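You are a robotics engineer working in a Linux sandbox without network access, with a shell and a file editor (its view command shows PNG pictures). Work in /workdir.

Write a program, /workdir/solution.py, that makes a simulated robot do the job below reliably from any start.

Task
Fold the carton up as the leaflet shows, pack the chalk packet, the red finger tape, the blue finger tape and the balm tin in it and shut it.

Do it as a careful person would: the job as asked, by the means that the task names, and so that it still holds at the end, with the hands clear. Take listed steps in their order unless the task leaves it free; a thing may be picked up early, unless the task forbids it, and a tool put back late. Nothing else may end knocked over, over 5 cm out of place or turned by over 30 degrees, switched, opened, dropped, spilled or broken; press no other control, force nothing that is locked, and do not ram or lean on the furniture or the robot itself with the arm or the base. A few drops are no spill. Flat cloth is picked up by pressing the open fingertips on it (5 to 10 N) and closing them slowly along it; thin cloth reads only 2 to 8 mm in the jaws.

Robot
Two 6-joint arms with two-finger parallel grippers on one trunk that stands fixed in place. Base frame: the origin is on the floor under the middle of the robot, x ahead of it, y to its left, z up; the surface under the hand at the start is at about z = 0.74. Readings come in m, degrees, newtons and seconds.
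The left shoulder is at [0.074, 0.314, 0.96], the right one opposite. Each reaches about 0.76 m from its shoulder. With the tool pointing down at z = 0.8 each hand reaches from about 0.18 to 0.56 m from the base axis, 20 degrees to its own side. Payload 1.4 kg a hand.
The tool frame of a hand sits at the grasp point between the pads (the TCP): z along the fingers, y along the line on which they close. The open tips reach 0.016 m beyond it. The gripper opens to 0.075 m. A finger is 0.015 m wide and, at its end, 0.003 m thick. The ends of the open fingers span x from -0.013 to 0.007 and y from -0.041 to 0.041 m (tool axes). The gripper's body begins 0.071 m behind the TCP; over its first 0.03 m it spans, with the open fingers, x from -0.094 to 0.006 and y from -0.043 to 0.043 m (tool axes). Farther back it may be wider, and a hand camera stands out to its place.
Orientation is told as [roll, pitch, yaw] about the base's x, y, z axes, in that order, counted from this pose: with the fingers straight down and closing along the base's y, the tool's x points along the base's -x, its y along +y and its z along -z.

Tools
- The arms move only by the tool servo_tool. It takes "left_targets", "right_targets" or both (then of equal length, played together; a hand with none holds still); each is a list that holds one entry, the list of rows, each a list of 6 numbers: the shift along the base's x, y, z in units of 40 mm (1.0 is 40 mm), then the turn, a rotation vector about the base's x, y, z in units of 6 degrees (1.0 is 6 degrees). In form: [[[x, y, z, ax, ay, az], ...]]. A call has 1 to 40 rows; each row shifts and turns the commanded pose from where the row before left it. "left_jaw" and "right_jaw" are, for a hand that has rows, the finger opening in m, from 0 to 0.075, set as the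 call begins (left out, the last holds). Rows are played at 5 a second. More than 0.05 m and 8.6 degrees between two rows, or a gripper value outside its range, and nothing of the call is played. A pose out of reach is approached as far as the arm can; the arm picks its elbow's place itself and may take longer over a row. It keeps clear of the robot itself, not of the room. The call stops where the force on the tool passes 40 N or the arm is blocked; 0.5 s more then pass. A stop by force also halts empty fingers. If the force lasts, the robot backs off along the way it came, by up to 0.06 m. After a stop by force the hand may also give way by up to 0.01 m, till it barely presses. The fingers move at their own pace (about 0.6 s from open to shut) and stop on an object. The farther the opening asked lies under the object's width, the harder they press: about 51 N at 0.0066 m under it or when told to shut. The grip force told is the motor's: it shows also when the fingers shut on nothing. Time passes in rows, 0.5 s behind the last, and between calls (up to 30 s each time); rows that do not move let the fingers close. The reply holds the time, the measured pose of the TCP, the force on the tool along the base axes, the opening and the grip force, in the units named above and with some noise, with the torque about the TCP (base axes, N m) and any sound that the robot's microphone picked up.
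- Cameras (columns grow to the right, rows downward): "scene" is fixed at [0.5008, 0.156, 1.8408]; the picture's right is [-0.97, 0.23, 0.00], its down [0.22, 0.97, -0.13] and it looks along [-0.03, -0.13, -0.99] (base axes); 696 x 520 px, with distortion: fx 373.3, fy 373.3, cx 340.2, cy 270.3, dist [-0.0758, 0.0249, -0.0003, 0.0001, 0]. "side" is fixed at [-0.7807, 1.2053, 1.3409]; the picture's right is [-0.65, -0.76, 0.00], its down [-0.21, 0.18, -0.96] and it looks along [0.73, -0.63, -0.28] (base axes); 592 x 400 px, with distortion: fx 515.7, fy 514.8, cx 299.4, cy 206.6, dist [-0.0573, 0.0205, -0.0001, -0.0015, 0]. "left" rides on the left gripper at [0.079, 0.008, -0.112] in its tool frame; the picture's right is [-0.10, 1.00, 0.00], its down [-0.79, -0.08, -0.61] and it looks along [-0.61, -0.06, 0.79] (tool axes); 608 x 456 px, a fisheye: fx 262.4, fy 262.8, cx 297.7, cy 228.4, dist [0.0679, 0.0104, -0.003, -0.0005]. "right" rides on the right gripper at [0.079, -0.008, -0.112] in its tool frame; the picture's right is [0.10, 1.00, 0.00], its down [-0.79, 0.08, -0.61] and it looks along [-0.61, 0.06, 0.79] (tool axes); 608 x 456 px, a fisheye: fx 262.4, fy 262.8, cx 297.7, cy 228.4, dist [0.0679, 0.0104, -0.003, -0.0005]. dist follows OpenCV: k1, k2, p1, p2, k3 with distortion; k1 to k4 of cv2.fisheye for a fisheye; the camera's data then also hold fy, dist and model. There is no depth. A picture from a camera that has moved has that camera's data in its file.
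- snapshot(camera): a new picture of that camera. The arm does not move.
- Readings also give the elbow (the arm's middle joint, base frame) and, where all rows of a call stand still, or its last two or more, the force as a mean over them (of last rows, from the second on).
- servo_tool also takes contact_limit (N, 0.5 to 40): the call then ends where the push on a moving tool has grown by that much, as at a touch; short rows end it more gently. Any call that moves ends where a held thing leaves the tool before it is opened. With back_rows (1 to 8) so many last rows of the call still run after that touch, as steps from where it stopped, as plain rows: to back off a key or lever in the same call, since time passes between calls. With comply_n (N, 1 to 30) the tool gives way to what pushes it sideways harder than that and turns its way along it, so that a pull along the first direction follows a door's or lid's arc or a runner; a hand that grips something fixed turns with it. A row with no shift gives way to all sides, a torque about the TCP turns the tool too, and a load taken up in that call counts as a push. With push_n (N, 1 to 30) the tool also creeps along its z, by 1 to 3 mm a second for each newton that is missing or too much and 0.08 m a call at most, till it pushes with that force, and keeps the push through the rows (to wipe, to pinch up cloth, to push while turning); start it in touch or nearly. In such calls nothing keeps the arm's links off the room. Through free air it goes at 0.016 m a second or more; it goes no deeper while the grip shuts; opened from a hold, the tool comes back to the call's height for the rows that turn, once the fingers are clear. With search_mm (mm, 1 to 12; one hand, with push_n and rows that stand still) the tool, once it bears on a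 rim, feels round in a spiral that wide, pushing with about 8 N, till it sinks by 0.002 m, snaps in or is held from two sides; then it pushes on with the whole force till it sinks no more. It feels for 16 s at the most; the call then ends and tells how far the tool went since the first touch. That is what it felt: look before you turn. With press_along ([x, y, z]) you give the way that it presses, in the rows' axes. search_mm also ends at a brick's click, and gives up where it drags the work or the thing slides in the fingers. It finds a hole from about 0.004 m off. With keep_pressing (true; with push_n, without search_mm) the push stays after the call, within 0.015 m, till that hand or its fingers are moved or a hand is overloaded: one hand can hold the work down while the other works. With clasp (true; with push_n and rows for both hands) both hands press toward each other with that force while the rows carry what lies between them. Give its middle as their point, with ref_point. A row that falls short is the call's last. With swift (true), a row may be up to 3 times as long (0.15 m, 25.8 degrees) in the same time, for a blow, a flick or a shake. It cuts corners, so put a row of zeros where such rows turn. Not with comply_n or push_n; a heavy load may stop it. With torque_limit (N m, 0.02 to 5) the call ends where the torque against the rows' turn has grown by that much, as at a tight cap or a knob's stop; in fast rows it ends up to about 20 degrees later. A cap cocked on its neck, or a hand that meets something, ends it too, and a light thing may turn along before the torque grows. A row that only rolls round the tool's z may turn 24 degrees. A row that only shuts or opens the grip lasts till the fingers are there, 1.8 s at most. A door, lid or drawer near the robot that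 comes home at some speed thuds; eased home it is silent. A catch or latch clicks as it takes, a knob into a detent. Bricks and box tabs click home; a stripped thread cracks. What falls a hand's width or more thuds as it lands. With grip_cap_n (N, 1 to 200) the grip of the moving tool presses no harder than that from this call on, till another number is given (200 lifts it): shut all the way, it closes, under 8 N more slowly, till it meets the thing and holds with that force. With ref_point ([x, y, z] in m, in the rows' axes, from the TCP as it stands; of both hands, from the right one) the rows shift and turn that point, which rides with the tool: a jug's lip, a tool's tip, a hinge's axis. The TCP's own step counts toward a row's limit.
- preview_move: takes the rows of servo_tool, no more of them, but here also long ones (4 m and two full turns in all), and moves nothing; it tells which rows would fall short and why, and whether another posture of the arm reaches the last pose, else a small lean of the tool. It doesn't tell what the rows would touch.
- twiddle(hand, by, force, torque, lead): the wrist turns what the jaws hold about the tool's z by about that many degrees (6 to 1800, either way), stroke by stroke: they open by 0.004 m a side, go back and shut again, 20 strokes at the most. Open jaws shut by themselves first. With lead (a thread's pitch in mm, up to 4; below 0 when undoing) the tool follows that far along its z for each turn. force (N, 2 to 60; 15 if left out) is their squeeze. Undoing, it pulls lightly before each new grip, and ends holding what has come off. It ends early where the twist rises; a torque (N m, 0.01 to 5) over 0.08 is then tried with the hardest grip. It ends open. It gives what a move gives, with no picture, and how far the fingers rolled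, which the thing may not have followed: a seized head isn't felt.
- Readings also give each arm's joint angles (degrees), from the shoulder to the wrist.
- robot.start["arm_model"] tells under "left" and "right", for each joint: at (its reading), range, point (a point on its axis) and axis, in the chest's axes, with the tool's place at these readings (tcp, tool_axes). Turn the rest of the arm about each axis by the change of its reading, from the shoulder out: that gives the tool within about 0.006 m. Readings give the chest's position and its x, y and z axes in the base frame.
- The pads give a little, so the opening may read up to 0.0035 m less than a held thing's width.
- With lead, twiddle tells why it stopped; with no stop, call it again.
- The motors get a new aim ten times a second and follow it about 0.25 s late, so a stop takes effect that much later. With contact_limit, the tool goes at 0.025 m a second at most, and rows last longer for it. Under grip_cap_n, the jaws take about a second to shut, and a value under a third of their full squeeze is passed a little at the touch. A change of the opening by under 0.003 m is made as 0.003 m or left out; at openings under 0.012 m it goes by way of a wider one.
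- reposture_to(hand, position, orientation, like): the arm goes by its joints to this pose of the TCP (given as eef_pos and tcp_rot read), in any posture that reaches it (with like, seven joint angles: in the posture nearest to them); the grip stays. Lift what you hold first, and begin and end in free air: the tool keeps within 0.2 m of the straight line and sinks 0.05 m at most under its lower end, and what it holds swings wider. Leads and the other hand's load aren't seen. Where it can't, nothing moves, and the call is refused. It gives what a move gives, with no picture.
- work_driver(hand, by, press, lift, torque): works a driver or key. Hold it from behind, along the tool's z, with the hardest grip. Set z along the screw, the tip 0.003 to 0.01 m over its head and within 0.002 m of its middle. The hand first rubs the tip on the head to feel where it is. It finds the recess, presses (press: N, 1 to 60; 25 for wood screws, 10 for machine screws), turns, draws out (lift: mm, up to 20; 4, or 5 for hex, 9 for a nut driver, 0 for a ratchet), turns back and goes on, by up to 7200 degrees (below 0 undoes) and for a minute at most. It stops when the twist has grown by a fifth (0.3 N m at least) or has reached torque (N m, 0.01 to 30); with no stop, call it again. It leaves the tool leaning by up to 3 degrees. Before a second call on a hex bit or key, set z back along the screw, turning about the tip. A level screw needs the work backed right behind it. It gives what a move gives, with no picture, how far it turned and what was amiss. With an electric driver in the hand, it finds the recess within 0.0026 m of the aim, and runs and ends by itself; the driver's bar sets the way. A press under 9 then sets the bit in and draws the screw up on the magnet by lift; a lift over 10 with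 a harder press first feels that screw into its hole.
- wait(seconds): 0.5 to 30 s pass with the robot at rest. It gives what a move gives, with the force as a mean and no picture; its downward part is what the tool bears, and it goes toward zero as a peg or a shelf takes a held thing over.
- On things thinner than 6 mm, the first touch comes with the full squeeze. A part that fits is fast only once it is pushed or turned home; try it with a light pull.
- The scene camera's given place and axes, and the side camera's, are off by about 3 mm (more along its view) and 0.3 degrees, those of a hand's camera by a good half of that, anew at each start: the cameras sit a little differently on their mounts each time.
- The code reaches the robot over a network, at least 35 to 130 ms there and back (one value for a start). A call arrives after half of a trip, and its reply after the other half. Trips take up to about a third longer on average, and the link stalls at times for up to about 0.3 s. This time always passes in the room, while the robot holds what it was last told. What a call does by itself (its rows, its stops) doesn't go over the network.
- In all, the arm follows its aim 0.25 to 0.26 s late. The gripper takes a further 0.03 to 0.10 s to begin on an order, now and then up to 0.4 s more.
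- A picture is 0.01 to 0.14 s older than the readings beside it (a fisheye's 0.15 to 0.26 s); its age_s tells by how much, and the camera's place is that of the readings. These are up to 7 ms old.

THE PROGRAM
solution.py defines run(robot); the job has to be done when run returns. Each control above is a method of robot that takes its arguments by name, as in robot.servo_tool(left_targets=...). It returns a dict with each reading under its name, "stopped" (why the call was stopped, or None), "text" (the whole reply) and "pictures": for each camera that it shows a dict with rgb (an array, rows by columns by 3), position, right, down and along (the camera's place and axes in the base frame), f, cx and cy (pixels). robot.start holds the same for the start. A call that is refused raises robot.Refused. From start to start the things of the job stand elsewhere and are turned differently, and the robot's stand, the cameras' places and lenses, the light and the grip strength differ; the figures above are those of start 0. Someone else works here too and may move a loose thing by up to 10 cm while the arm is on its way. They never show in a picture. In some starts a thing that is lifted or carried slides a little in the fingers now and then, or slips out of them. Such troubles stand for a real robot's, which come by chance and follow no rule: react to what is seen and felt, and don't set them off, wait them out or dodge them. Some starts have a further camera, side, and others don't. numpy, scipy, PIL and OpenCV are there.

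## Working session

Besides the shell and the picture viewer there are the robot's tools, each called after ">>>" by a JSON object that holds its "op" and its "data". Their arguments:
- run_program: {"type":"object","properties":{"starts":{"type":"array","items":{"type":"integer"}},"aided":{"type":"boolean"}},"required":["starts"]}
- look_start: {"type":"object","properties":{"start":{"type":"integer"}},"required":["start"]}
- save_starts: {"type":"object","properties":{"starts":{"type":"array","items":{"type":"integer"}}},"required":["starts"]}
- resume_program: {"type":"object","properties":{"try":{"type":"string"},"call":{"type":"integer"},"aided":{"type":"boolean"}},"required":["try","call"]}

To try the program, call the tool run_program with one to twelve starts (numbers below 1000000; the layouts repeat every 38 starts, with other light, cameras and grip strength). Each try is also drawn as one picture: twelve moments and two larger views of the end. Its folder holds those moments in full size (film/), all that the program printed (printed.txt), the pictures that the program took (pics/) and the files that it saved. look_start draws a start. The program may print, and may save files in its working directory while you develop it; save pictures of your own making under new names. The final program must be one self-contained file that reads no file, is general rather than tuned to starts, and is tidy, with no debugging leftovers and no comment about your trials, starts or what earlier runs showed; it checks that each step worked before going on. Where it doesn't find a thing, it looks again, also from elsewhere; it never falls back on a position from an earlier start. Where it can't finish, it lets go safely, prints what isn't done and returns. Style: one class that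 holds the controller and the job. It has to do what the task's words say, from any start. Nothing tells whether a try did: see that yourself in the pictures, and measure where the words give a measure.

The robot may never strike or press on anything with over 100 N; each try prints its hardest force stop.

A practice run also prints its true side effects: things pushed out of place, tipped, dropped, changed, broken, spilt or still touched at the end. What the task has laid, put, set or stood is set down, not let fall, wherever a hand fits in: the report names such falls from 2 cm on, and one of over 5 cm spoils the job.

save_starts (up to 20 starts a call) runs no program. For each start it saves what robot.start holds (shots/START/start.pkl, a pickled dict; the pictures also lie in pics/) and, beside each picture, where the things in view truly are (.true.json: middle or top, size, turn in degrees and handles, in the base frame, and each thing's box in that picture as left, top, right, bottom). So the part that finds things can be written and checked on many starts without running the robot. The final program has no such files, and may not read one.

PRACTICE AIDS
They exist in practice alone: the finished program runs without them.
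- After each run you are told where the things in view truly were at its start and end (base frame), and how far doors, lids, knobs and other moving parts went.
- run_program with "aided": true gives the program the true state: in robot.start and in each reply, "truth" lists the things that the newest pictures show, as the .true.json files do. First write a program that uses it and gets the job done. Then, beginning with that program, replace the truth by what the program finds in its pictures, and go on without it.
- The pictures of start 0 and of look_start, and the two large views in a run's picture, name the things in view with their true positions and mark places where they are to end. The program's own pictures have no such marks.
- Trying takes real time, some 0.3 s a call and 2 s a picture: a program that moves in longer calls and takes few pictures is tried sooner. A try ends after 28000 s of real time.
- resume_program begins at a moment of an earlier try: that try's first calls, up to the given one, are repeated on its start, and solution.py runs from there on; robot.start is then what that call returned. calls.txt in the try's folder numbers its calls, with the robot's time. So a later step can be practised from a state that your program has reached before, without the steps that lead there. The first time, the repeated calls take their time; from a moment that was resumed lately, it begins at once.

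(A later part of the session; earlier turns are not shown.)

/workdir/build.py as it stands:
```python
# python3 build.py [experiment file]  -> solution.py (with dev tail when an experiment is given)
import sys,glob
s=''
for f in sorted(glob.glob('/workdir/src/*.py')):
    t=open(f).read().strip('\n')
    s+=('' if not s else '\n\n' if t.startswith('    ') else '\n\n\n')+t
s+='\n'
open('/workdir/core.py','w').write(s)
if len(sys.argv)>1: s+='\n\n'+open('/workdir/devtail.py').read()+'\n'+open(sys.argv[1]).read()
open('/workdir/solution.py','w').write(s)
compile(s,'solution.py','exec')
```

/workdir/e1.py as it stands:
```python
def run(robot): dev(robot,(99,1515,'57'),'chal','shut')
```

```bash
cd /workdir && wc -l src/*.py && cat go.sh && cat mk.sh
```

```text
   129 src/a_head.py
   281 src/a_shape.py
    56 src/b_class.py
   277 src/c_arm.py
   218 src/d_see.py
   165 src/e_about.py
   418 src/f_fold.py
   217 src/g_pack.py
    85 src/h_shut.py
  1846 total
#!/bin/bash
# go.sh FIRST LAST [RUN CALL [START]]   (FIRST/LAST may be -)
cd /workdir; F=$([ "$1" = - ] && echo None || echo "'$1'"); L=$([ "$2" = - ] && echo None || echo "'$2'")
cat x_extra.py > e1.py 2>/dev/null
echo "def run(robot): dev(robot,$([ -n "$3" ] && echo "($3,$4,'${5:-*}')" || echo None),$F,$L)" >> e1.py
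python3 build.py e1.py
export OMP_NUM_THREADS=1 OPENBLAS_NUM_THREADS=1; python3 mock.py $@ | grep -v "^Trying" | sed -E 's/make_room://g; s/the //g; s/FAULT //g; s/\((cha|red|blu|bal) (5|8|17|20|26|35|44)\) ?//g; s/ [0-9]+s / /' | sed -E "s/[a-z_]+:table -0.00[34] ?//g" | grep -vE "^[0-9]+: $" | cut -c1-${W:-230}
```

```bash
cd /workdir && cat src/g_pack.py
```

```text
    # ------------------------------------------------------------------ the things

    def in_the_way(self, name, point):
        """Whether the item, at this point, would be under the blank on its route, or under a hand that reaches far."""
        room = ITEMS[name].radius + 0.045
        for place in self.route:
            x, y = (about(UP, -place[2]) @ np.r_[point[:2] - place[:2], 0])[:2]
            if np.hypot(max(0, abs(x) - 0.135), max(0, y - 0.31, -0.17 - y)) < room:
                return True
        return any(np.linalg.norm((place + 0.17 * self.homeward(ITEMS[other].hand, place) - point)[:2]) < room
                   for other, place in self.items.items() if other != name and self.distance(other) > 0.64)

    def make_room(self):
        """Set aside the things that lie where the carton is to be slid and folded, and slide it there."""
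        self.route = [self.place + np.r_[self.first_bench[:2] - self.place[:2], wrap(self.bench[2] - self.place[2])] * part
                      for part in np.linspace(0.2, 1, 5)] + [self.bench]
        for name in sorted(ITEMS, key=self.distance):
            self.clear_away(name)
        self.bring(self.first_bench[0])
        self.route = [self.bench]

    def clear_away(self, name):
        def look():
            self.search(name)
            if self.in_the_way(name, self.items[name]):
                self.close_look(name)

        self.persist(f"the {name} cannot be moved out of the way", look,
                     lambda: not self.in_the_way(name, self.items[name]), lambda _: self.set_aside(name), 5)

    def distance(self, name):
        """How far the item lies from its arm's foot."""
        return np.linalg.norm(self.items.get(name, TABLE_MIDDLE)[:2] - self.arms[ITEMS[name].hand].points[0, :2])

    def search(self, name):
        """Look for an item whose place is not known with the scene camera, and failing that with the hands' cameras."""
        if name not in self.items:
            self.find_items(self.overview(), [name])
        for (hand, side), y, x in product(HANDS.items(), (0.34, 0.18), (0.3, 0.47)):
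            if name not in self.items:
                self.withdraw(self.other(hand))
                self.travel(hand, Way(np.array([x, side * y, TABLE + 0.17]), slant(-X, 20)), JAW)
                self.find_items([self.view(hand)], [name])
        if name not in self.items:
            raise Fault(f"the {name} is nowhere to be seen")

    def grasps(self, name, lean, skews):
        """The ways of taking the item, with this lean, that keep the hand off the other things."""
        item, place = ITEMS[name], self.items[name]
        homeward = self.homeward(item.hand, place)
        if item.round:
            cameras = [about(UP, angle) @ homeward for angle in (0, 30, -30, 60, -60, 90, -90)]
        else:
            lengthwise = about(UP, place[2]) @ X
            cameras = [about(UP, skew) @ lengthwise * sign for skew in skews for sign in (1, -1)]
            cameras = [camera for camera in cameras if camera @ homeward > -0.3]
        point = np.r_[place[:2], TABLE + 0.006]
        stretch = ramp(lean, 44, 54)       # at full stretch the fingertips take the item short of its middle
        ways = [Way(point + stretch * (camera * item.radius * 0.48 + UP * 0.006), slant(camera, lean)) for camera in cameras]
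        return [way for way in ways if self.spares(name, way)]

    def spares(self, name, way):
        """Whether the low parts of the hand stay clear of the other items."""
        low = hull(way)[hull(way)[:, 2] < TABLE + 0.045, :2]
        return all(np.linalg.norm(low - place[:2], axis=1).min() > ITEMS[other].radius + 0.012
                   for other, place in self.items.items() if other != name)

    def reachable(self, hand, way):
        return not self.hindrance(hand, [raised(way, TABLE + 0.055), way], elbow=28)

    def close_look(self, name):
        """Find the item anew from just over it; someone may have moved it."""
        hand = ITEMS[name].hand
        self.withdraw(self.other(hand))
        for _ in range(3):
            self.search(name)
            place = self.items[name]
            cameras = [about(UP, angle) @ self.homeward(hand, place) for angle in (0, 50, -50, 90, -90)]
            over = (Way(np.r_[place[:2], TABLE + 0.09] + camera * short, slant(camera, lean)) for camera in cameras
                    for lean, short in ((10, 0), (0, -0.03), (25, 0.01), (35, 0.04), (45, 0.08), (45, 0.16)))
            self.travel(hand, self.choose(hand, ([way] for way in over))[0], JAW)
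            seen = self.find_item(self.view(hand), name, place, 0.13, 0.002)[1]
            if seen is None:
                del self.items[name]
                continue
            self.items[name] = seen
            if np.linalg.norm((seen - place)[:2]) < 0.04:
                return
        raise Fault(f"the {name} is not to be seen from close by")

    def carry(self, name, take, put):
        """Take the item at one point of a path and set it down at another, or else back where it was."""
        hand = ITEMS[name].hand

        def held():
            return 0.04 < self.width(hand) < 0.058

        def set_down(way):
            self.rise(hand, TABLE + 0.03)
            for step in self.lifted(hand, way, self.clearance(self.aim(hand).at, way.at)), way:
                if held():
                    self.travel(hand, step)
            if held():
                self.items[name] = np.r_[way.at[:2], np.degrees(np.arctan2(way.turn[1, 1], way.turn[0, 1])) + 90]
            self.grip(hand, self.width(hand) + 0.011 if held() else JAW, cap=200, rows=4)
            self.rise(hand, TABLE + 0.07)

        self.travel(hand, take, JAW)
        if self.place_of(hand)[2] > take.at[2] + 0.005:       # an outstretched arm sticks on its way down
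            self.move({hand: take._replace(force=-3 * UP)})
            if self.place_of(hand)[2] > take.at[2] + 0.009:
                raise Fault(f"a finger has come down on the {name}")
        self.grip(hand, 0, cap=9, rows=7)
        for way in put, put, take, take:
            try:
                return set_down(way)
            except Fault as fault:
                print("Trying again:", fault)
                for each in self.lost:
                    self.take_over(each)
        raise Fault(f"the {name} cannot be set down")

    def free_spots(self, name):
        """Places on the bare table, in easy reach and out of the way, nearest to the item first."""
        hand = ITEMS[name].hand
        bare = cv2.erode(self.ground.astype(np.uint8), np.ones((19, 19))) > 0
        spots = TABLE_GRID[::3, ::3][bare[::3, ::3]]
        reach = np.linalg.norm((spots - self.arms[hand].points[0])[:, :2], axis=1)
        spots = spots[(reach < 0.53) & (spots[:, 0] > 0.33) & (spots[:, 1] > self.wall + 0.08)]
        for other, place in self.items.items():
            if other != name:
                spots = spots[np.linalg.norm(spots[:, :2] - place[:2], axis=1) > ITEMS[other].radius + 0.075]
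        spots = spots[np.argsort(np.linalg.norm(spots[:, :2] - self.items[name][:2], axis=1))]
        return [spot for spot in spots
                if not any(self.in_the_way(name, spot + 0.012 * way) for way in (X, Y, -X, -Y))][:40:4]

    def set_aside(self, name):
        """Move the item to a free spot, from where it is easily taken."""
        hand, spots = ITEMS[name].hand, self.free_spots(name)
        takes = ((way, lean) for skews, lean in product(([0], [12, -12], [24, -24]), (5, 20, 35, 44, 48, 51, 54))
                 for way in self.grasps(name, lean, skews) if self.reachable(hand, way))
        take = None
        for take, lean in takes:
            for spot in spots:
                put = Way(spot + (take.at[2] - TABLE - 0.001) * UP, slant(self.homeward(hand, spot), lean))
                if self.spares(name, put) and self.reachable(hand, put):
                    return self.carry(name, take, put)
        if take or ITEMS[name].round:
            raise Fault(f"the {name} cannot be set aside")
        self.turn_packet(name)

    def turn_packet(self, name):
        """Swing a far packet that lies crosswise round, by a push on its nearer end, till the jaws get at its sides."""
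        hand, place = ITEMS[name].hand, self.items[name]
        homeward = self.homeward(hand, place)
        end, side = (axis if axis @ homeward > 0 else -axis for axis in about(UP, place[2]).T[:2])
        pivot = np.r_[place[:2], TABLE + 0.012] - 0.003 * end - 0.024 * side
        angles = np.linspace(0, max(10, np.degrees(np.arccos(end @ homeward)) - 12), 6)
        points = [pivot + about(np.cross(end, side), angle) @ (reach * end + 0.038 * side)
                  for angle, reach in zip([0, *angles, angles[-1]], [0.062] + [0.045] * 6 + [0.056])]
        ways = self.choose(hand, ([Way(point, slant(homeward, lean)) for point in points] for lean in (24, 36, 45, 51)), elbow=28)
        self.travel(hand, ways[0], 0)
        self.move({hand: ways[1:]}, step=0.005)
        self.rise(hand, TABLE + 0.05)

    def pack(self):
        for name in ITEMS:
            self.pack_item(name)

    def packed(self, name):
        x, y = (about(UP, -self.place[2]) @ np.r_[self.items[name][:2] - self.place[:2], 0])[:2]
        return abs(x) < 0.08 and abs(y) < 0.065

    def gap(self, name, points):
        """How far the points lie from the item."""
        item, place = ITEMS[name], self.items[name]
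        offsets = abs((points - np.r_[place[:2], TABLE]) @ about(UP, place[2]))[:, :2]
        if item.round:
            return np.linalg.norm(offsets, axis=1) - item.radius
        return np.linalg.norm((offsets - item.solids[0][1].max(0)[:2]).clip(0), axis=1)

    def slot(self, name):
        """The item's own place in the carton, or the nearest one where it and the fingers have room."""
        grid = np.array([ITEMS[name].slot, *product(np.linspace(-0.052, 0.052, 27), np.linspace(-0.04, 0.04, 21))])
        spots = self.at(0, 0) - grid @ [self.robotward, self.near * self.lidward]
        cost = np.linalg.norm(grid - grid[0], axis=1)
        for other in filter(self.packed, set(self.items) - {name}):
            for along, room in (0, 0.031), (0.031, 0.01), (-0.031, 0.01):
                cost += 30 * (room - self.gap(other, spots + along * self.robotward)).clip(0)
        return spots[cost.argmin()]

    def pack_item(self, name):
        item, hand = ITEMS[name], ITEMS[name].hand

        def look():
            self.withdraw(self.other(hand))
            self.look_in(hand)
            seen = self.find_item(self.inside, name, self.slot(name), 0.03, 0.001)[1]
            if seen is None:
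                self.close_look(name)
            else:
                self.items[name] = seen

        def act(_):
            for lean, swerve in product((8, 17, 26, 32, 38), (0, 25) if item.round else (0,)):
                camera = self.outward(hand) * cos(swerve) + self.robotward * sin(swerve) if item.round else self.robotward
                put = Way(self.slot(name) + (0.005 + CARD) * UP, slant(camera, lean))
                take = next((way for way in self.grasps(name, lean, [0]) if self.reachable(hand, way)), None)
                if take and self.reachable(hand, put):
                    return self.carry(name, take, put)
            self.set_aside(name)

        self.persist(f"the {name} does not get into the carton", look, lambda: self.packed(name), act, 8)

    def look_in(self, hand):
        turn = slant(self.robotward, 5, -self.outward(hand), 15)
        self.inside = self.peer(hand, Way(self.at(0, 0, 0.12) + self.outward(hand) * 0.01 - self.robotward * 0.02, turn), {})
```

```bash
cd /workdir && cat src/a_head.py src/b_class.py src/c_arm.py
```

```text
"""Folds a flat mailer carton, packs four small things into it and shuts it."""
import re
from collections import namedtuple
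from itertools import product
from types import SimpleNamespace

import cv2
import numpy as np
from scipy.optimize import least_squares
from scipy.spatial.transform import Rotation

HANDS = {"left": 1, "right": -1}       # and the sign of y on their side
X, Y, UP = np.eye(3)
DEGREE = np.pi / 180
TABLE = 0.74
TABLE_MIDDLE = np.array([0.5, 0.05])   # of the part that is searched
TABLE_GRID = np.stack(np.meshgrid(np.arange(0.1, 1, 0.005), np.arange(-0.75, 0.75, 0.005), TABLE,
                                  indexing="ij"), -1)[:, :, 0]
HOME = np.array([0.29, 0.34, 0.88])    # where the left hand waits; the right one opposite
TIP = np.array([0, 0, 0.016])          # the fingertips, in the tool frame
JAW = 0.075                            # the widest opening
DOWN = np.diag([-1.0, 1.0, -1.0])      # the tool's axes at roll = pitch = yaw = 0

# The arms: which of the told joints move, and how these give way.
JOINTS = [0, 1, 3, 4, 5, 6]
STIFFNESS = np.array([80.0, 80, 80, 10, 10, 10])               # N m / rad
FRICTION = np.radians([0.33, 1.15, 0.95, 0.9, 0.75, 0.62])       # lag behind the command
FLEX = np.radians([0.12, 0.08, 0.15, 0.55, 0.55, 0.55])        # unread bend per N m
TRUE_POSTURE = np.radians([0, 35, 85, 60, 90, 0])              # where the read TCP is right, whatever the joints' zeros
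STRAIGHT_ELBOW = np.radians(18)                                # the arm shakes when it is straighter
GRIPPER_CORNERS = np.array([[-0.044, 0.075, -0.09], [-0.044, -0.075, -0.09], [0.1, 0, -0.12]])
HULL = np.array([[x, y * sign, z] for sign in (1, -1) for x, y, z in (
    (0, 0.041, 0.016), (-0.094, 0.043, -0.071), (-0.044, 0.062, -0.09), (0.1, 0.018, -0.12), (-0.044, 0.04, -0.24))])
CHEST_FRONT, CHEST_MARGIN = 0.15, 0.01
LINK_MASS = np.array([1.3, 1.0, 0.45, 0.4, 0.7])
# Likely size of an arm's errors: joint zeros, sag, shift and tilt against the scene camera, link lengths, camera mount.
ARM_ERROR = np.r_[np.radians([0.8, 0.8, 0.8, 3, 2, 3]), np.radians([0.1, 0.2, 0.5, 0.5]), [0.007, 0.007, 0.004],
                  np.radians([0.4] * 2), [0.006] * 2, [0.0015] * 3]

SIGHTS = 24                            # views from which these are learnt
UNEXPLAINED = np.repeat([0.0008, 0.2 * DEGREE], 3)             # what is left of them in a view
FAIR_FIT = 0.43                        # the least share of the carton's rims that a view must bear out

# A point of a path: the tool's `spot` is `at` a place, the tool has the axes `turn`
# and pushes there with `force`.
Way = namedtuple("Way", "at turn force spot", defaults=(np.zeros(3), TIP))


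class Fault(Exception):
    """A step did not go as planned."""


class Stopped(Fault):
    """The robot has stopped a move."""


class OutOfReach(Fault):
    """The work would have to lie farther ahead by `shift`, or nearer if that is negative."""

    def __init__(self, hand, shift):
        super().__init__(f"the work is too {'near' if shift > 0 else 'far'} for the {hand} hand")
        self.shift = shift


def sin(degrees):
    return np.sin(np.radians(degrees))


def cos(degrees):
    return np.cos(np.radians(degrees))


def unit(vector):
    return np.asarray(vector, float) / np.linalg.norm(vector)


def wrap(degrees):
    return (degrees + 180) % 360 - 180


def spin(vector):
    """The rotation matrix of a rotation vector."""
    return Rotation.from_rotvec(vector).as_matrix()


def about(axis, degrees):
    return spin(unit(axis) * np.radians(degrees))


def between(a, b):
    """The rotation vector that turns the axes a into the axes b."""
    return Rotation.from_matrix(b @ a.T).as_rotvec()


def square(matrix):
    """The nearest rotation matrix."""
    u, _, v = np.linalg.svd(matrix)
    return u @ v


def slant(camera, lean=0, way=X, tilt=0):
    """Tool axes with the camera on a given side and the fingers down.

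    The fingers then swing toward `way` by `tilt`, and away from the camera's side by `lean`.
    """
    z = unit(way * sin(tilt) - UP * cos(tilt))
    x = unit(camera - z * (z @ camera))
    return about(np.cross(UP, camera), lean) @ np.stack([x, np.cross(z, x), z], 1)


def finger(turn, side, opening):
    """In the tool frame, the tip of the finger that lies toward `side`."""
    return TIP + Y * np.sign(turn[:, 1] @ side) * opening / 2


def hull(way):
    """The outermost points of the hand."""
    return way.at + (HULL - way.spot) @ way.turn.T


def raised(way, level):
    """The way, without its push, lifted till no part of the hand is under the level."""
    return Way(way.at + UP * max(0, level - hull(way)[:, 2].min()), way.turn, spot=way.spot)


def rising(out, angle):
    """The direction of card that lay along `out` and is folded up by the angle."""
    return out * cos(angle) + UP * sin(angle)

class CartonPacker:
    """The controller and the job."""

    def __init__(self, robot):
        self.robot, self.now = robot, robot.start
        self.arms = {hand: self.make_arm(hand) for hand in HANDS}
        self.lost = set()                       # hands whose commanded pose the robot has changed by itself
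        self.clicks = 0
        self.table_colour = {camera: table_colour(develop(robot.start["pictures"][camera])) for camera in ("scene", *HANDS)}
        self.edge = self.wall = -np.inf         # x of the table's near edge, y of the wall on the right
        self.leaflet = np.zeros((0, 3))         # the part of the table that it covers
        self.foot = np.inf                      # the least x of that part
        self.place = None                       # of the carton: x, y, heading
        self.folds = dict.fromkeys(PARTS, 0.0)
        self.locked = []                        # parts that the clicked tabs hold square
        self.misses = 0                         # looks in a row that did not show the carton as expected
        self.items = {}                         # name: place
        for hand in HANDS:
            self.arms[hand].bias = self.chain(hand, TRUE_POSTURE)[2][:3]
            self.take_over(hand)

    def steps(self):
        return [("finding the carton and the things", self.get_bearings),
                ("making room", self.make_room),
                ("folding the sides up", self.fold_sides),
                ("folding the ears in", self.fold_ears),
                ("folding the front wall up and rolling it in", self.fold_front),
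                ("creasing the lid's wings and flap", self.crease_lid),
                ("folding the back wall up", self.fold_back),
                ("packing", self.pack),
                ("shutting the lid", self.shut)]

    def work(self):
        """Do the steps in order, and leave the hands clear whatever comes of them."""
        steps = self.steps()
        for number, (_, step) in enumerate(steps):
            try:
                step()
            except Exception as trouble:
                print(f"Gave up: {trouble}. Not done:", "; ".join(name for name, _ in steps[number:]))
                break
        self.recover()

    def persist(self, failure, look, done, act, tries=4):
        """Look, and act till a look shows that it is done; `act` gets the number of its try."""
        for attempt in range(tries + 1):
            try:
                look()
                if done():
                    return
                if attempt < tries:
                    act(attempt)
            except Fault as fault:
                print("Trying again:", fault)
                self.recover()
        raise Fault(failure)
    # ------------------------------------------------------------------ the arms

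    def make_arm(self, hand):
        start = self.robot.start
        model = start["arm_model"][hand]
        origin, chest = np.array(start["chest position"]), np.array(start["chest axes"]).T
        return SimpleNamespace(
            zero=np.radians(model["at"])[JOINTS], limits=np.radians(model["range"])[JOINTS],
            points=np.array(model["point"])[JOINTS] @ chest.T + origin,
            axes=np.array([unit(chest @ model["axis"][j]) for j in JOINTS]),
            tcp=chest @ model["tcp"] + origin, turn=square(chest @ np.array(model["tool_axes"]).T),
            error=np.zeros(len(ARM_ERROR)), droop=np.zeros(6), post=None)

    def chain(self, hand, q):
        """By the told model: TCP, tool axes, Jacobian, and the joints' places and axes."""
        arm = self.arms[hand]
        turn, shift, points, axes = np.eye(3), np.zeros(3), [], []
        for point, axis, step in zip(arm.points, arm.axes, spin(arm.axes * (q - arm.zero)[:, None])):
            points.append(turn @ point + shift)
            axes.append(turn @ axis)
            shift = shift + turn @ (point - step @ point)
            turn = turn @ step
        tcp, points, axes = turn @ arm.tcp + shift, np.array(points), np.array(axes)
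        return tcp, turn @ arm.turn, np.vstack([np.cross(axes, tcp - points).T, axes.T]), points, axes

    def true_pose(self, hand, q, error=None):
        """Where the tool truly is when the joints read q."""
        e = self.arms[hand].error if error is None else error
        tcp, turn, _, points, axes = self.chain(hand, q)
        centres = np.vstack([(points[1:4] + points[2:5]) / 2, points[4], tcp + turn @ [-0.044, 0, -0.1]])
        mass = np.cumsum(LINK_MASS[::-1])[::-1]
        moment = np.cumsum((centres * LINK_MASS[:, None])[::-1], 0)[::-1] - mass[:, None] * points[1:]
        weight = (axes[1:] * np.cross(moment, -9.81 * UP)).sum(1)[:4] - [9, 5, 0.5, 0]
        tcp, turn, _, points, _ = self.chain(hand, q + e[:6] + np.r_[0, e[6:10] * weight, 0])
        tcp = tcp + e[15:17] @ (points[2:4] - points[1:3])
        tilt = spin(np.r_[e[13:15], 0])
        return points[0] + tilt @ (tcp - points[0]) + e[10:13] - self.arms[hand].bias @ e[:6], tilt @ turn

    def elbow(self, hand, q):
        """The elbow's bend as it is read, or as it truly is if that is less."""
        arm = self.arms[hand]
        shoulder, joint, wrist = self.chain(hand, q + arm.error[:6])[3][1:4]
        upper, fore = np.linalg.norm([joint - shoulder, wrist - joint], axis=1)
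        spans = np.linalg.norm([wrist - shoulder, wrist - shoulder - arm.bias @ arm.error[:6]], axis=1)
        read, true = np.arccos(np.clip((spans ** 2 - upper ** 2 - fore ** 2) / (2 * upper * fore), -1, 1))
        return q[2] + min(0, true - read)

    def solve(self, hand, tcp, turn, q):
        """The joint readings near q that truly give this pose, or None if it is out of reach."""
        limits = self.arms[hand].limits
        for _ in range(50):
            here, axes = self.true_pose(hand, q)
            miss = np.r_[tcp - here, 0.2 * between(axes, turn)]
            if np.linalg.norm(miss) < 2e-4:
                return q
            jacobian = self.chain(hand, q)[2] * np.repeat([1, 0.2], 3)[:, None]
            step = np.linalg.solve(jacobian.T @ jacobian + 1e-5 * np.eye(6), jacobian.T @ miss)
            q = np.clip(q + step * min(1, 0.4 / np.abs(step).max()), limits[:, 0] + 0.05, limits[:, 1] - 0.05)
        return None

    def posture(self, hand, way):
        """The usual, elbow-up joint angles for a point of a path, or None."""
        foot = self.arms[hand].points[0]
        heading = np.arctan2(way.at[1] - foot[1], way.at[0] - foot[0])
        first = self.arms[hand].axes[0, 2] * heading
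        return self.solve(hand, way.at - way.turn @ way.spot, way.turn,
                          np.r_[first, np.radians([30, 100, 30, 90, 0])])

    def clear_of_room(self, way):
        """Whether the hand keeps off the wall and off the leaflet, which leans back from its foot."""
        points = hull(way)
        shadow = points[:, :2] - (points[:, 2:] - TABLE) * X[:2]
        return (points[:, 1].min() > self.wall + 0.005
                and np.linalg.norm(shadow[:, None] - self.leaflet[:, :2], axis=2).min(initial=1) > 0.004)

    def hindrance(self, hand, ways, elbow=40):
        """What keeps the arm from following the ways in comfort: "reach", "body", or None."""
        arm, q, rows = self.arms[hand], self.posture(hand, ways[0]), []
        tcp, turn = self.chain(hand, arm.command)[:2]
        for way in ways:
            q = None if q is None else self.solve(hand, way.at - way.turn @ way.spot, way.turn, q)
            if q is None or self.elbow(hand, q) < np.radians(elbow) or not self.clear_of_room(way):
                return "reach"
            command = q + way.force @ self.lever(hand, q, way.spot) * (1 / STIFFNESS + FLEX)
            if np.minimum(command - arm.limits[:, 0], arm.limits[:, 1] - command).min() < np.radians(4):
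                return "reach"
            to, axes = self.chain(hand, command)[:2]
            to = to - CHEST_MARGIN * X * (to[0] < 0.35)
            if (to + GRIPPER_CORNERS @ axes.T)[:, 0].min() < CHEST_FRONT:
                return "body"
            rows.append(np.r_[(to - tcp) / 0.04, np.degrees(between(turn, axes)) / 6].tolist())
            tcp, turn = to, axes
        text = self.call("preview_move", **{hand + "_targets": [rows]})["text"]
        return None if "would fall" not in text else "body" if "robot's body" in text else "reach"

    def choose(self, hand, plans, elbow=40):
        """The first of the plans (each a list of ways) that suits the arm."""
        hindrances = []
        for ways in plans:
            hindrances.append(self.hindrance(hand, ways, elbow))
            if not hindrances[-1]:
                return ways
        raise OutOfReach(hand, 0.016 if "body" in hindrances else -0.016)

    def joints(self, hand):
        """The joint readings, sharpened by the finer reading of the tool's pose."""
        q = np.radians(self.now[hand + "_joint angles"])[JOINTS]
        tcp, turn, jacobian, _, _ = self.chain(hand, q)
        read = Rotation.from_euler("xyz", self.now[hand + "_tcp_rot"], degrees=True).as_matrix() @ DOWN
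        miss = np.r_[self.now[hand + "_eef_pos"] - tcp, between(turn, read)]
        return q + np.clip(0.5 * np.linalg.lstsq(jacobian, miss, rcond=1e-2)[0], -0.002, 0.002)

    def load(self, hand):
        """The joint torques that go into pushing on something."""
        arm = self.arms[hand]
        return STIFFNESS * (arm.command - self.joints(hand) - FRICTION * arm.heading - arm.droop)

    def pose(self, hand):
        return self.true_pose(hand, self.joints(hand) - FLEX * self.load(hand))

    def place_of(self, hand, spot=TIP):
        tcp, turn = self.pose(hand)
        return tcp + turn @ spot

    def lever(self, hand, q, spot):
        """The Jacobian of a spot of the tool."""
        _, turn, jacobian, _, _ = self.chain(hand, q + self.arms[hand].error[:6])
        return jacobian[:3] + np.cross(jacobian[3:].T, turn @ spot).T

    def push(self, hand, spot=TIP):
        """The force with which the spot pushes, told mostly by the joints with least friction."""
        weight = 1 / (FRICTION * STIFFNESS)
        lever = self.lever(hand, self.joints(hand), spot)
        return np.linalg.lstsq(lever.T * weight[:, None], self.load(hand) * weight, rcond=None)[0]

    def aim(self, hand, spot=TIP):
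        """The last point of the hand's path."""
        tcp, turn = self.true_pose(hand, self.arms[hand].goal)
        return Way(tcp + turn @ spot, turn, self.arms[hand].force, spot)

    def width(self, hand):
        return self.now[hand + "_width"]

    def call(self, control, **arguments):
        try:
            reply = getattr(self.robot, control)(**arguments)
        except self.robot.Refused as refusal:
            raise Fault(f"{control} was refused: {refusal}") from refusal
        if "left_eef_pos" in reply:
            self.now = reply
        self.clicks += sum(heard.count("click") for heard in re.findall(r"heard:.*", reply["text"]))
        return reply

    def take_over(self, hand):
        """Plan on from where the arm reads, as the robot does after a stop."""
        arm = self.arms[hand]
        arm.goal = arm.command = self.joints(hand)
        arm.heading, arm.force, arm.spot, arm.post = np.zeros(6), np.zeros(3), TIP, None

    def line(self, hand, ways, step, degrees):
        """Rows (joints, force, spot) along straight lines through the ways; joints bridge what is out of reach."""
        q, last = self.arms[hand].goal, self.aim(hand, ways[0].spot)
        rows, skipped = [np.r_[q, last.force, last.spot]], 0
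        for way in ways:
            turn = between(last.turn, way.turn)
            count = int(np.ceil(max(np.linalg.norm(way.at - last.at) / step, 1e-3,
                                    np.degrees(np.linalg.norm(turn)) / degrees,
                                    np.linalg.norm(way.force - last.force) / 3)))
            for part in np.arange(1, count + 1) / count:
                at, force, spot = (last[k] + part * (way[k] - last[k]) for k in (0, 2, 3))
                axes = spin(turn * part) @ last.turn
                q = (self.posture(hand, Way(at, axes, spot=spot)) if skipped
                     else self.solve(hand, at - axes @ spot, axes, rows[-1][:6]))
                if q is not None and self.elbow(hand, q) > STRAIGHT_ELBOW:
                    rows += list(np.linspace(rows[-1], np.r_[q, force, spot], skipped + 2)[1:])
                    skipped = 0
                elif part < 1:
                    skipped += 1
                else:
                    raise Fault(f"the {hand} hand cannot reach {at.round(3)}")
            last = way
        return rows[1:]

    def move(self, paths, step=0.02, degrees=5, jaws=None, cap=None):
        """Move one hand or both along their ways, by at most `step` and `degrees` a row."""
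        self.play({hand: self.line(hand, [ways] if isinstance(ways, Way) else ways, step, degrees)
                   for hand, ways in paths.items()}, jaws, cap)

    def grip(self, hand, opening, cap=None, rows=5):
        arm = self.arms[hand]
        self.play({hand: [np.r_[arm.goal, arm.force, arm.spot]] * rows}, {hand: opening}, cap, ease=False)

    def play(self, plans, jaws=None, cap=None, ease=True):
        """Play planned rows; the command leads them by what friction, droop and the push will take."""
        commands, ends = {}, {}
        longest = max(len(plan) for plan in plans.values())
        beat = np.arange(longest + 3 if ease and longest > 1 else longest)
        pace = np.minimum(1, np.minimum((beat + 1) / 2.5, (len(beat) - beat) / 4)) if ease else np.ones(longest)
        for hand, plan in plans.items():
            arm = self.arms[hand]
            plan = np.array([np.r_[arm.goal, arm.force, arm.spot]] + list(plan))
            along = np.cumsum(pace) / pace.sum() * (len(plan) - 1)
            plan = np.stack([np.interp(along, np.arange(len(plan)), column) for column in plan.T], 1)
            goal, heading, commands[hand] = arm.goal, arm.heading, []
            for q, force, spot in zip(plan[:, :6], plan[:, 6:9], plan[:, 9:]):
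                heading, goal = np.clip(heading + (q - goal) / np.radians(0.15), -1, 1), q
                command = (q + FRICTION * heading + arm.droop
                           + force @ self.lever(hand, q, spot) * (1 / STIFFNESS + FLEX))
                commands[hand].append(np.clip(command, arm.limits[:, 0] + 0.02, arm.limits[:, 1] - 0.02))
            ends[hand] = dict(goal=goal, heading=heading, force=force, spot=spot, post=None)
        extras = {hand + "_jaw": float(np.clip(opening, 0, JAW)) for hand, opening in (jaws or {}).items()}
        self.send(commands, dict(extras, grip_cap_n=cap) if cap else extras)
        for hand, end in ends.items():
            vars(self.arms[hand]).update(end)

    def rows(self, hand, commands):
        """The rows of servo_tool that lead through these commanded joint angles."""
        poses = [self.chain(hand, q)[:2] for q in [self.arms[hand].command, *commands]]
        return np.array([np.r_[(b[0] - a[0]) / 0.04, np.degrees(between(a[1], b[1])) / 6]
                         for a, b in zip(poses, poses[1:])])

    def send(self, commands, extras):
        """Send commanded joint angles to the robot, as many at a time as it takes."""
        hands, stops = list(commands), 0
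        todo = np.array(list(commands.values()))
        while todo.shape[1]:
            rows = np.array([self.rows(hand, part) for hand, part in zip(hands, todo)])
            size = np.maximum(np.linalg.norm(rows[..., :3], axis=2) / 1.2, np.linalg.norm(rows[..., 3:], axis=2) / 1.4)
            split = size.max(0).astype(int) + 1
            count = np.searchsorted(np.cumsum(split), 40, side="right")
            rows = np.repeat(rows[:, :count] / split[:count, None], split[:count], axis=1)
            order = {hand + "_targets": [part.tolist()] for hand, part in zip(hands, rows)}
            if np.abs(rows).max() > 1e-6 and "would fall" in self.call("preview_move", **order)["text"]:
                raise Fault("a move would fall short")
            stopped = self.call("servo_tool", **order, **extras)["stopped"]
            if not stopped:
                for hand, part in zip(hands, todo):
                    self.arms[hand].command = part[count - 1]
                todo = todo[:, count:]
                continue
            # A stop halts both arms where they are. Carry on from there if card has only slid between the
            # fingers, or if an arm that hangs askew counts as blocked although it has arrived.
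            self.lost |= set(HANDS)
            stops += 1
            where = re.search(r"row (\d+) \((\w+) hand", stopped)
            if not where or stops > 4 or not re.search("held thing left|blocked", stopped):
                raise Stopped(stopped)
            todo = todo[:, np.searchsorted(np.cumsum(split), int(where[1])):]
            todo = np.array([todo[hands.index(hand)] if hand in hands else
                             np.tile(self.arms[hand].command, (todo.shape[1], 1)) for hand in HANDS])
            hands = list(HANDS)
            if "blocked" in stopped:
                if abs(todo[hands.index(where[2]), 0] - self.joints(where[2])).max() > 4 * DEGREE:
                    raise Stopped(stopped)
                todo[hands.index(where[2]), 0] = self.joints(where[2])
            for hand in HANDS:
                self.arms[hand].command = self.joints(hand)

    def find_command(self, hand):
        """After a stop, tell the robot anew, in free air, which pose the hand is commanded to."""
        tcp, turn = self.chain(hand, self.arms[hand].command)[:2]
        angles = Rotation.from_matrix(turn @ DOWN.T).as_euler("xyz", degrees=True)
        self.call("reposture_to", hand=hand, position=tcp.tolist(), orientation=angles.tolist(),
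                  like=list(self.now[hand + "_joint angles"]))
        self.lost.discard(hand)

    def lead(self, hand, steps, force, most, slack=0.006):
        """Push something along the steps, (way, direction), with whatever force it turns out to take."""
        for way, direction in steps:
            for _ in range(4):
                self.move({hand: way._replace(force=way.force + force * direction)}, step=0.01)
                lag = (way.at - self.place_of(hand, way.spot)) @ direction
                give = (direction @ self.lever(hand, self.arms[hand].goal, way.spot)) ** 2 @ (1 / STIFFNESS + FLEX)
                spent, force = force == most, np.clip(force + 0.7 * lag / give, 0, most)
                if lag < slack or spent:
                    break
        return force
```

```bash
cd /workdir && python3 build.py && (timeout 570 ./mk.sh 2>&1 | tail -50)
```

```text
5: [sides 0.414] (blu 51) 
8: (cha 32) 
11: [sides 0.469] [e_lid 0.464] crease_lid:right hand cannot reach [ 0.403 -0.167  0.743] ['act', 'start_fold', 'start_fold'] GAVE UP lid's right wing does not stay up
12: [sides 0.414] (bal 38)
15: (blu 32) 
17: get_bearings:chest l [0.27 0.02 0.96] (blu 32) 
18: (blu 32) 
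19: [sides 0.464] fold_sides:left hand cannot reach [0.382 0.082 0.743] ['act', 'start_fold', 'start_fold'] GAVE UP right side does not stay up
20: get_bearings:chest l [0.23 0.48 1.02] [sides 0.419] (cha 32) 
22: (bal 32)
25: fold_sides:left hand cannot reach [0.312 0.073 0.743] ['act', 'start_fold', 'start_fold'] GAVE UP right side does not stay up
26: (cha 51) 
29: (bal 32)
31: [sides 0.414] (blu 48) 
32: (cha 48) (bal 38)
34: [sides 0.469] [e_lid 0.450] [e_lid 0.464] 
37: [sides 0.464] [e_lid 0.448] [e_lid 0.460] (blu 32) 
```

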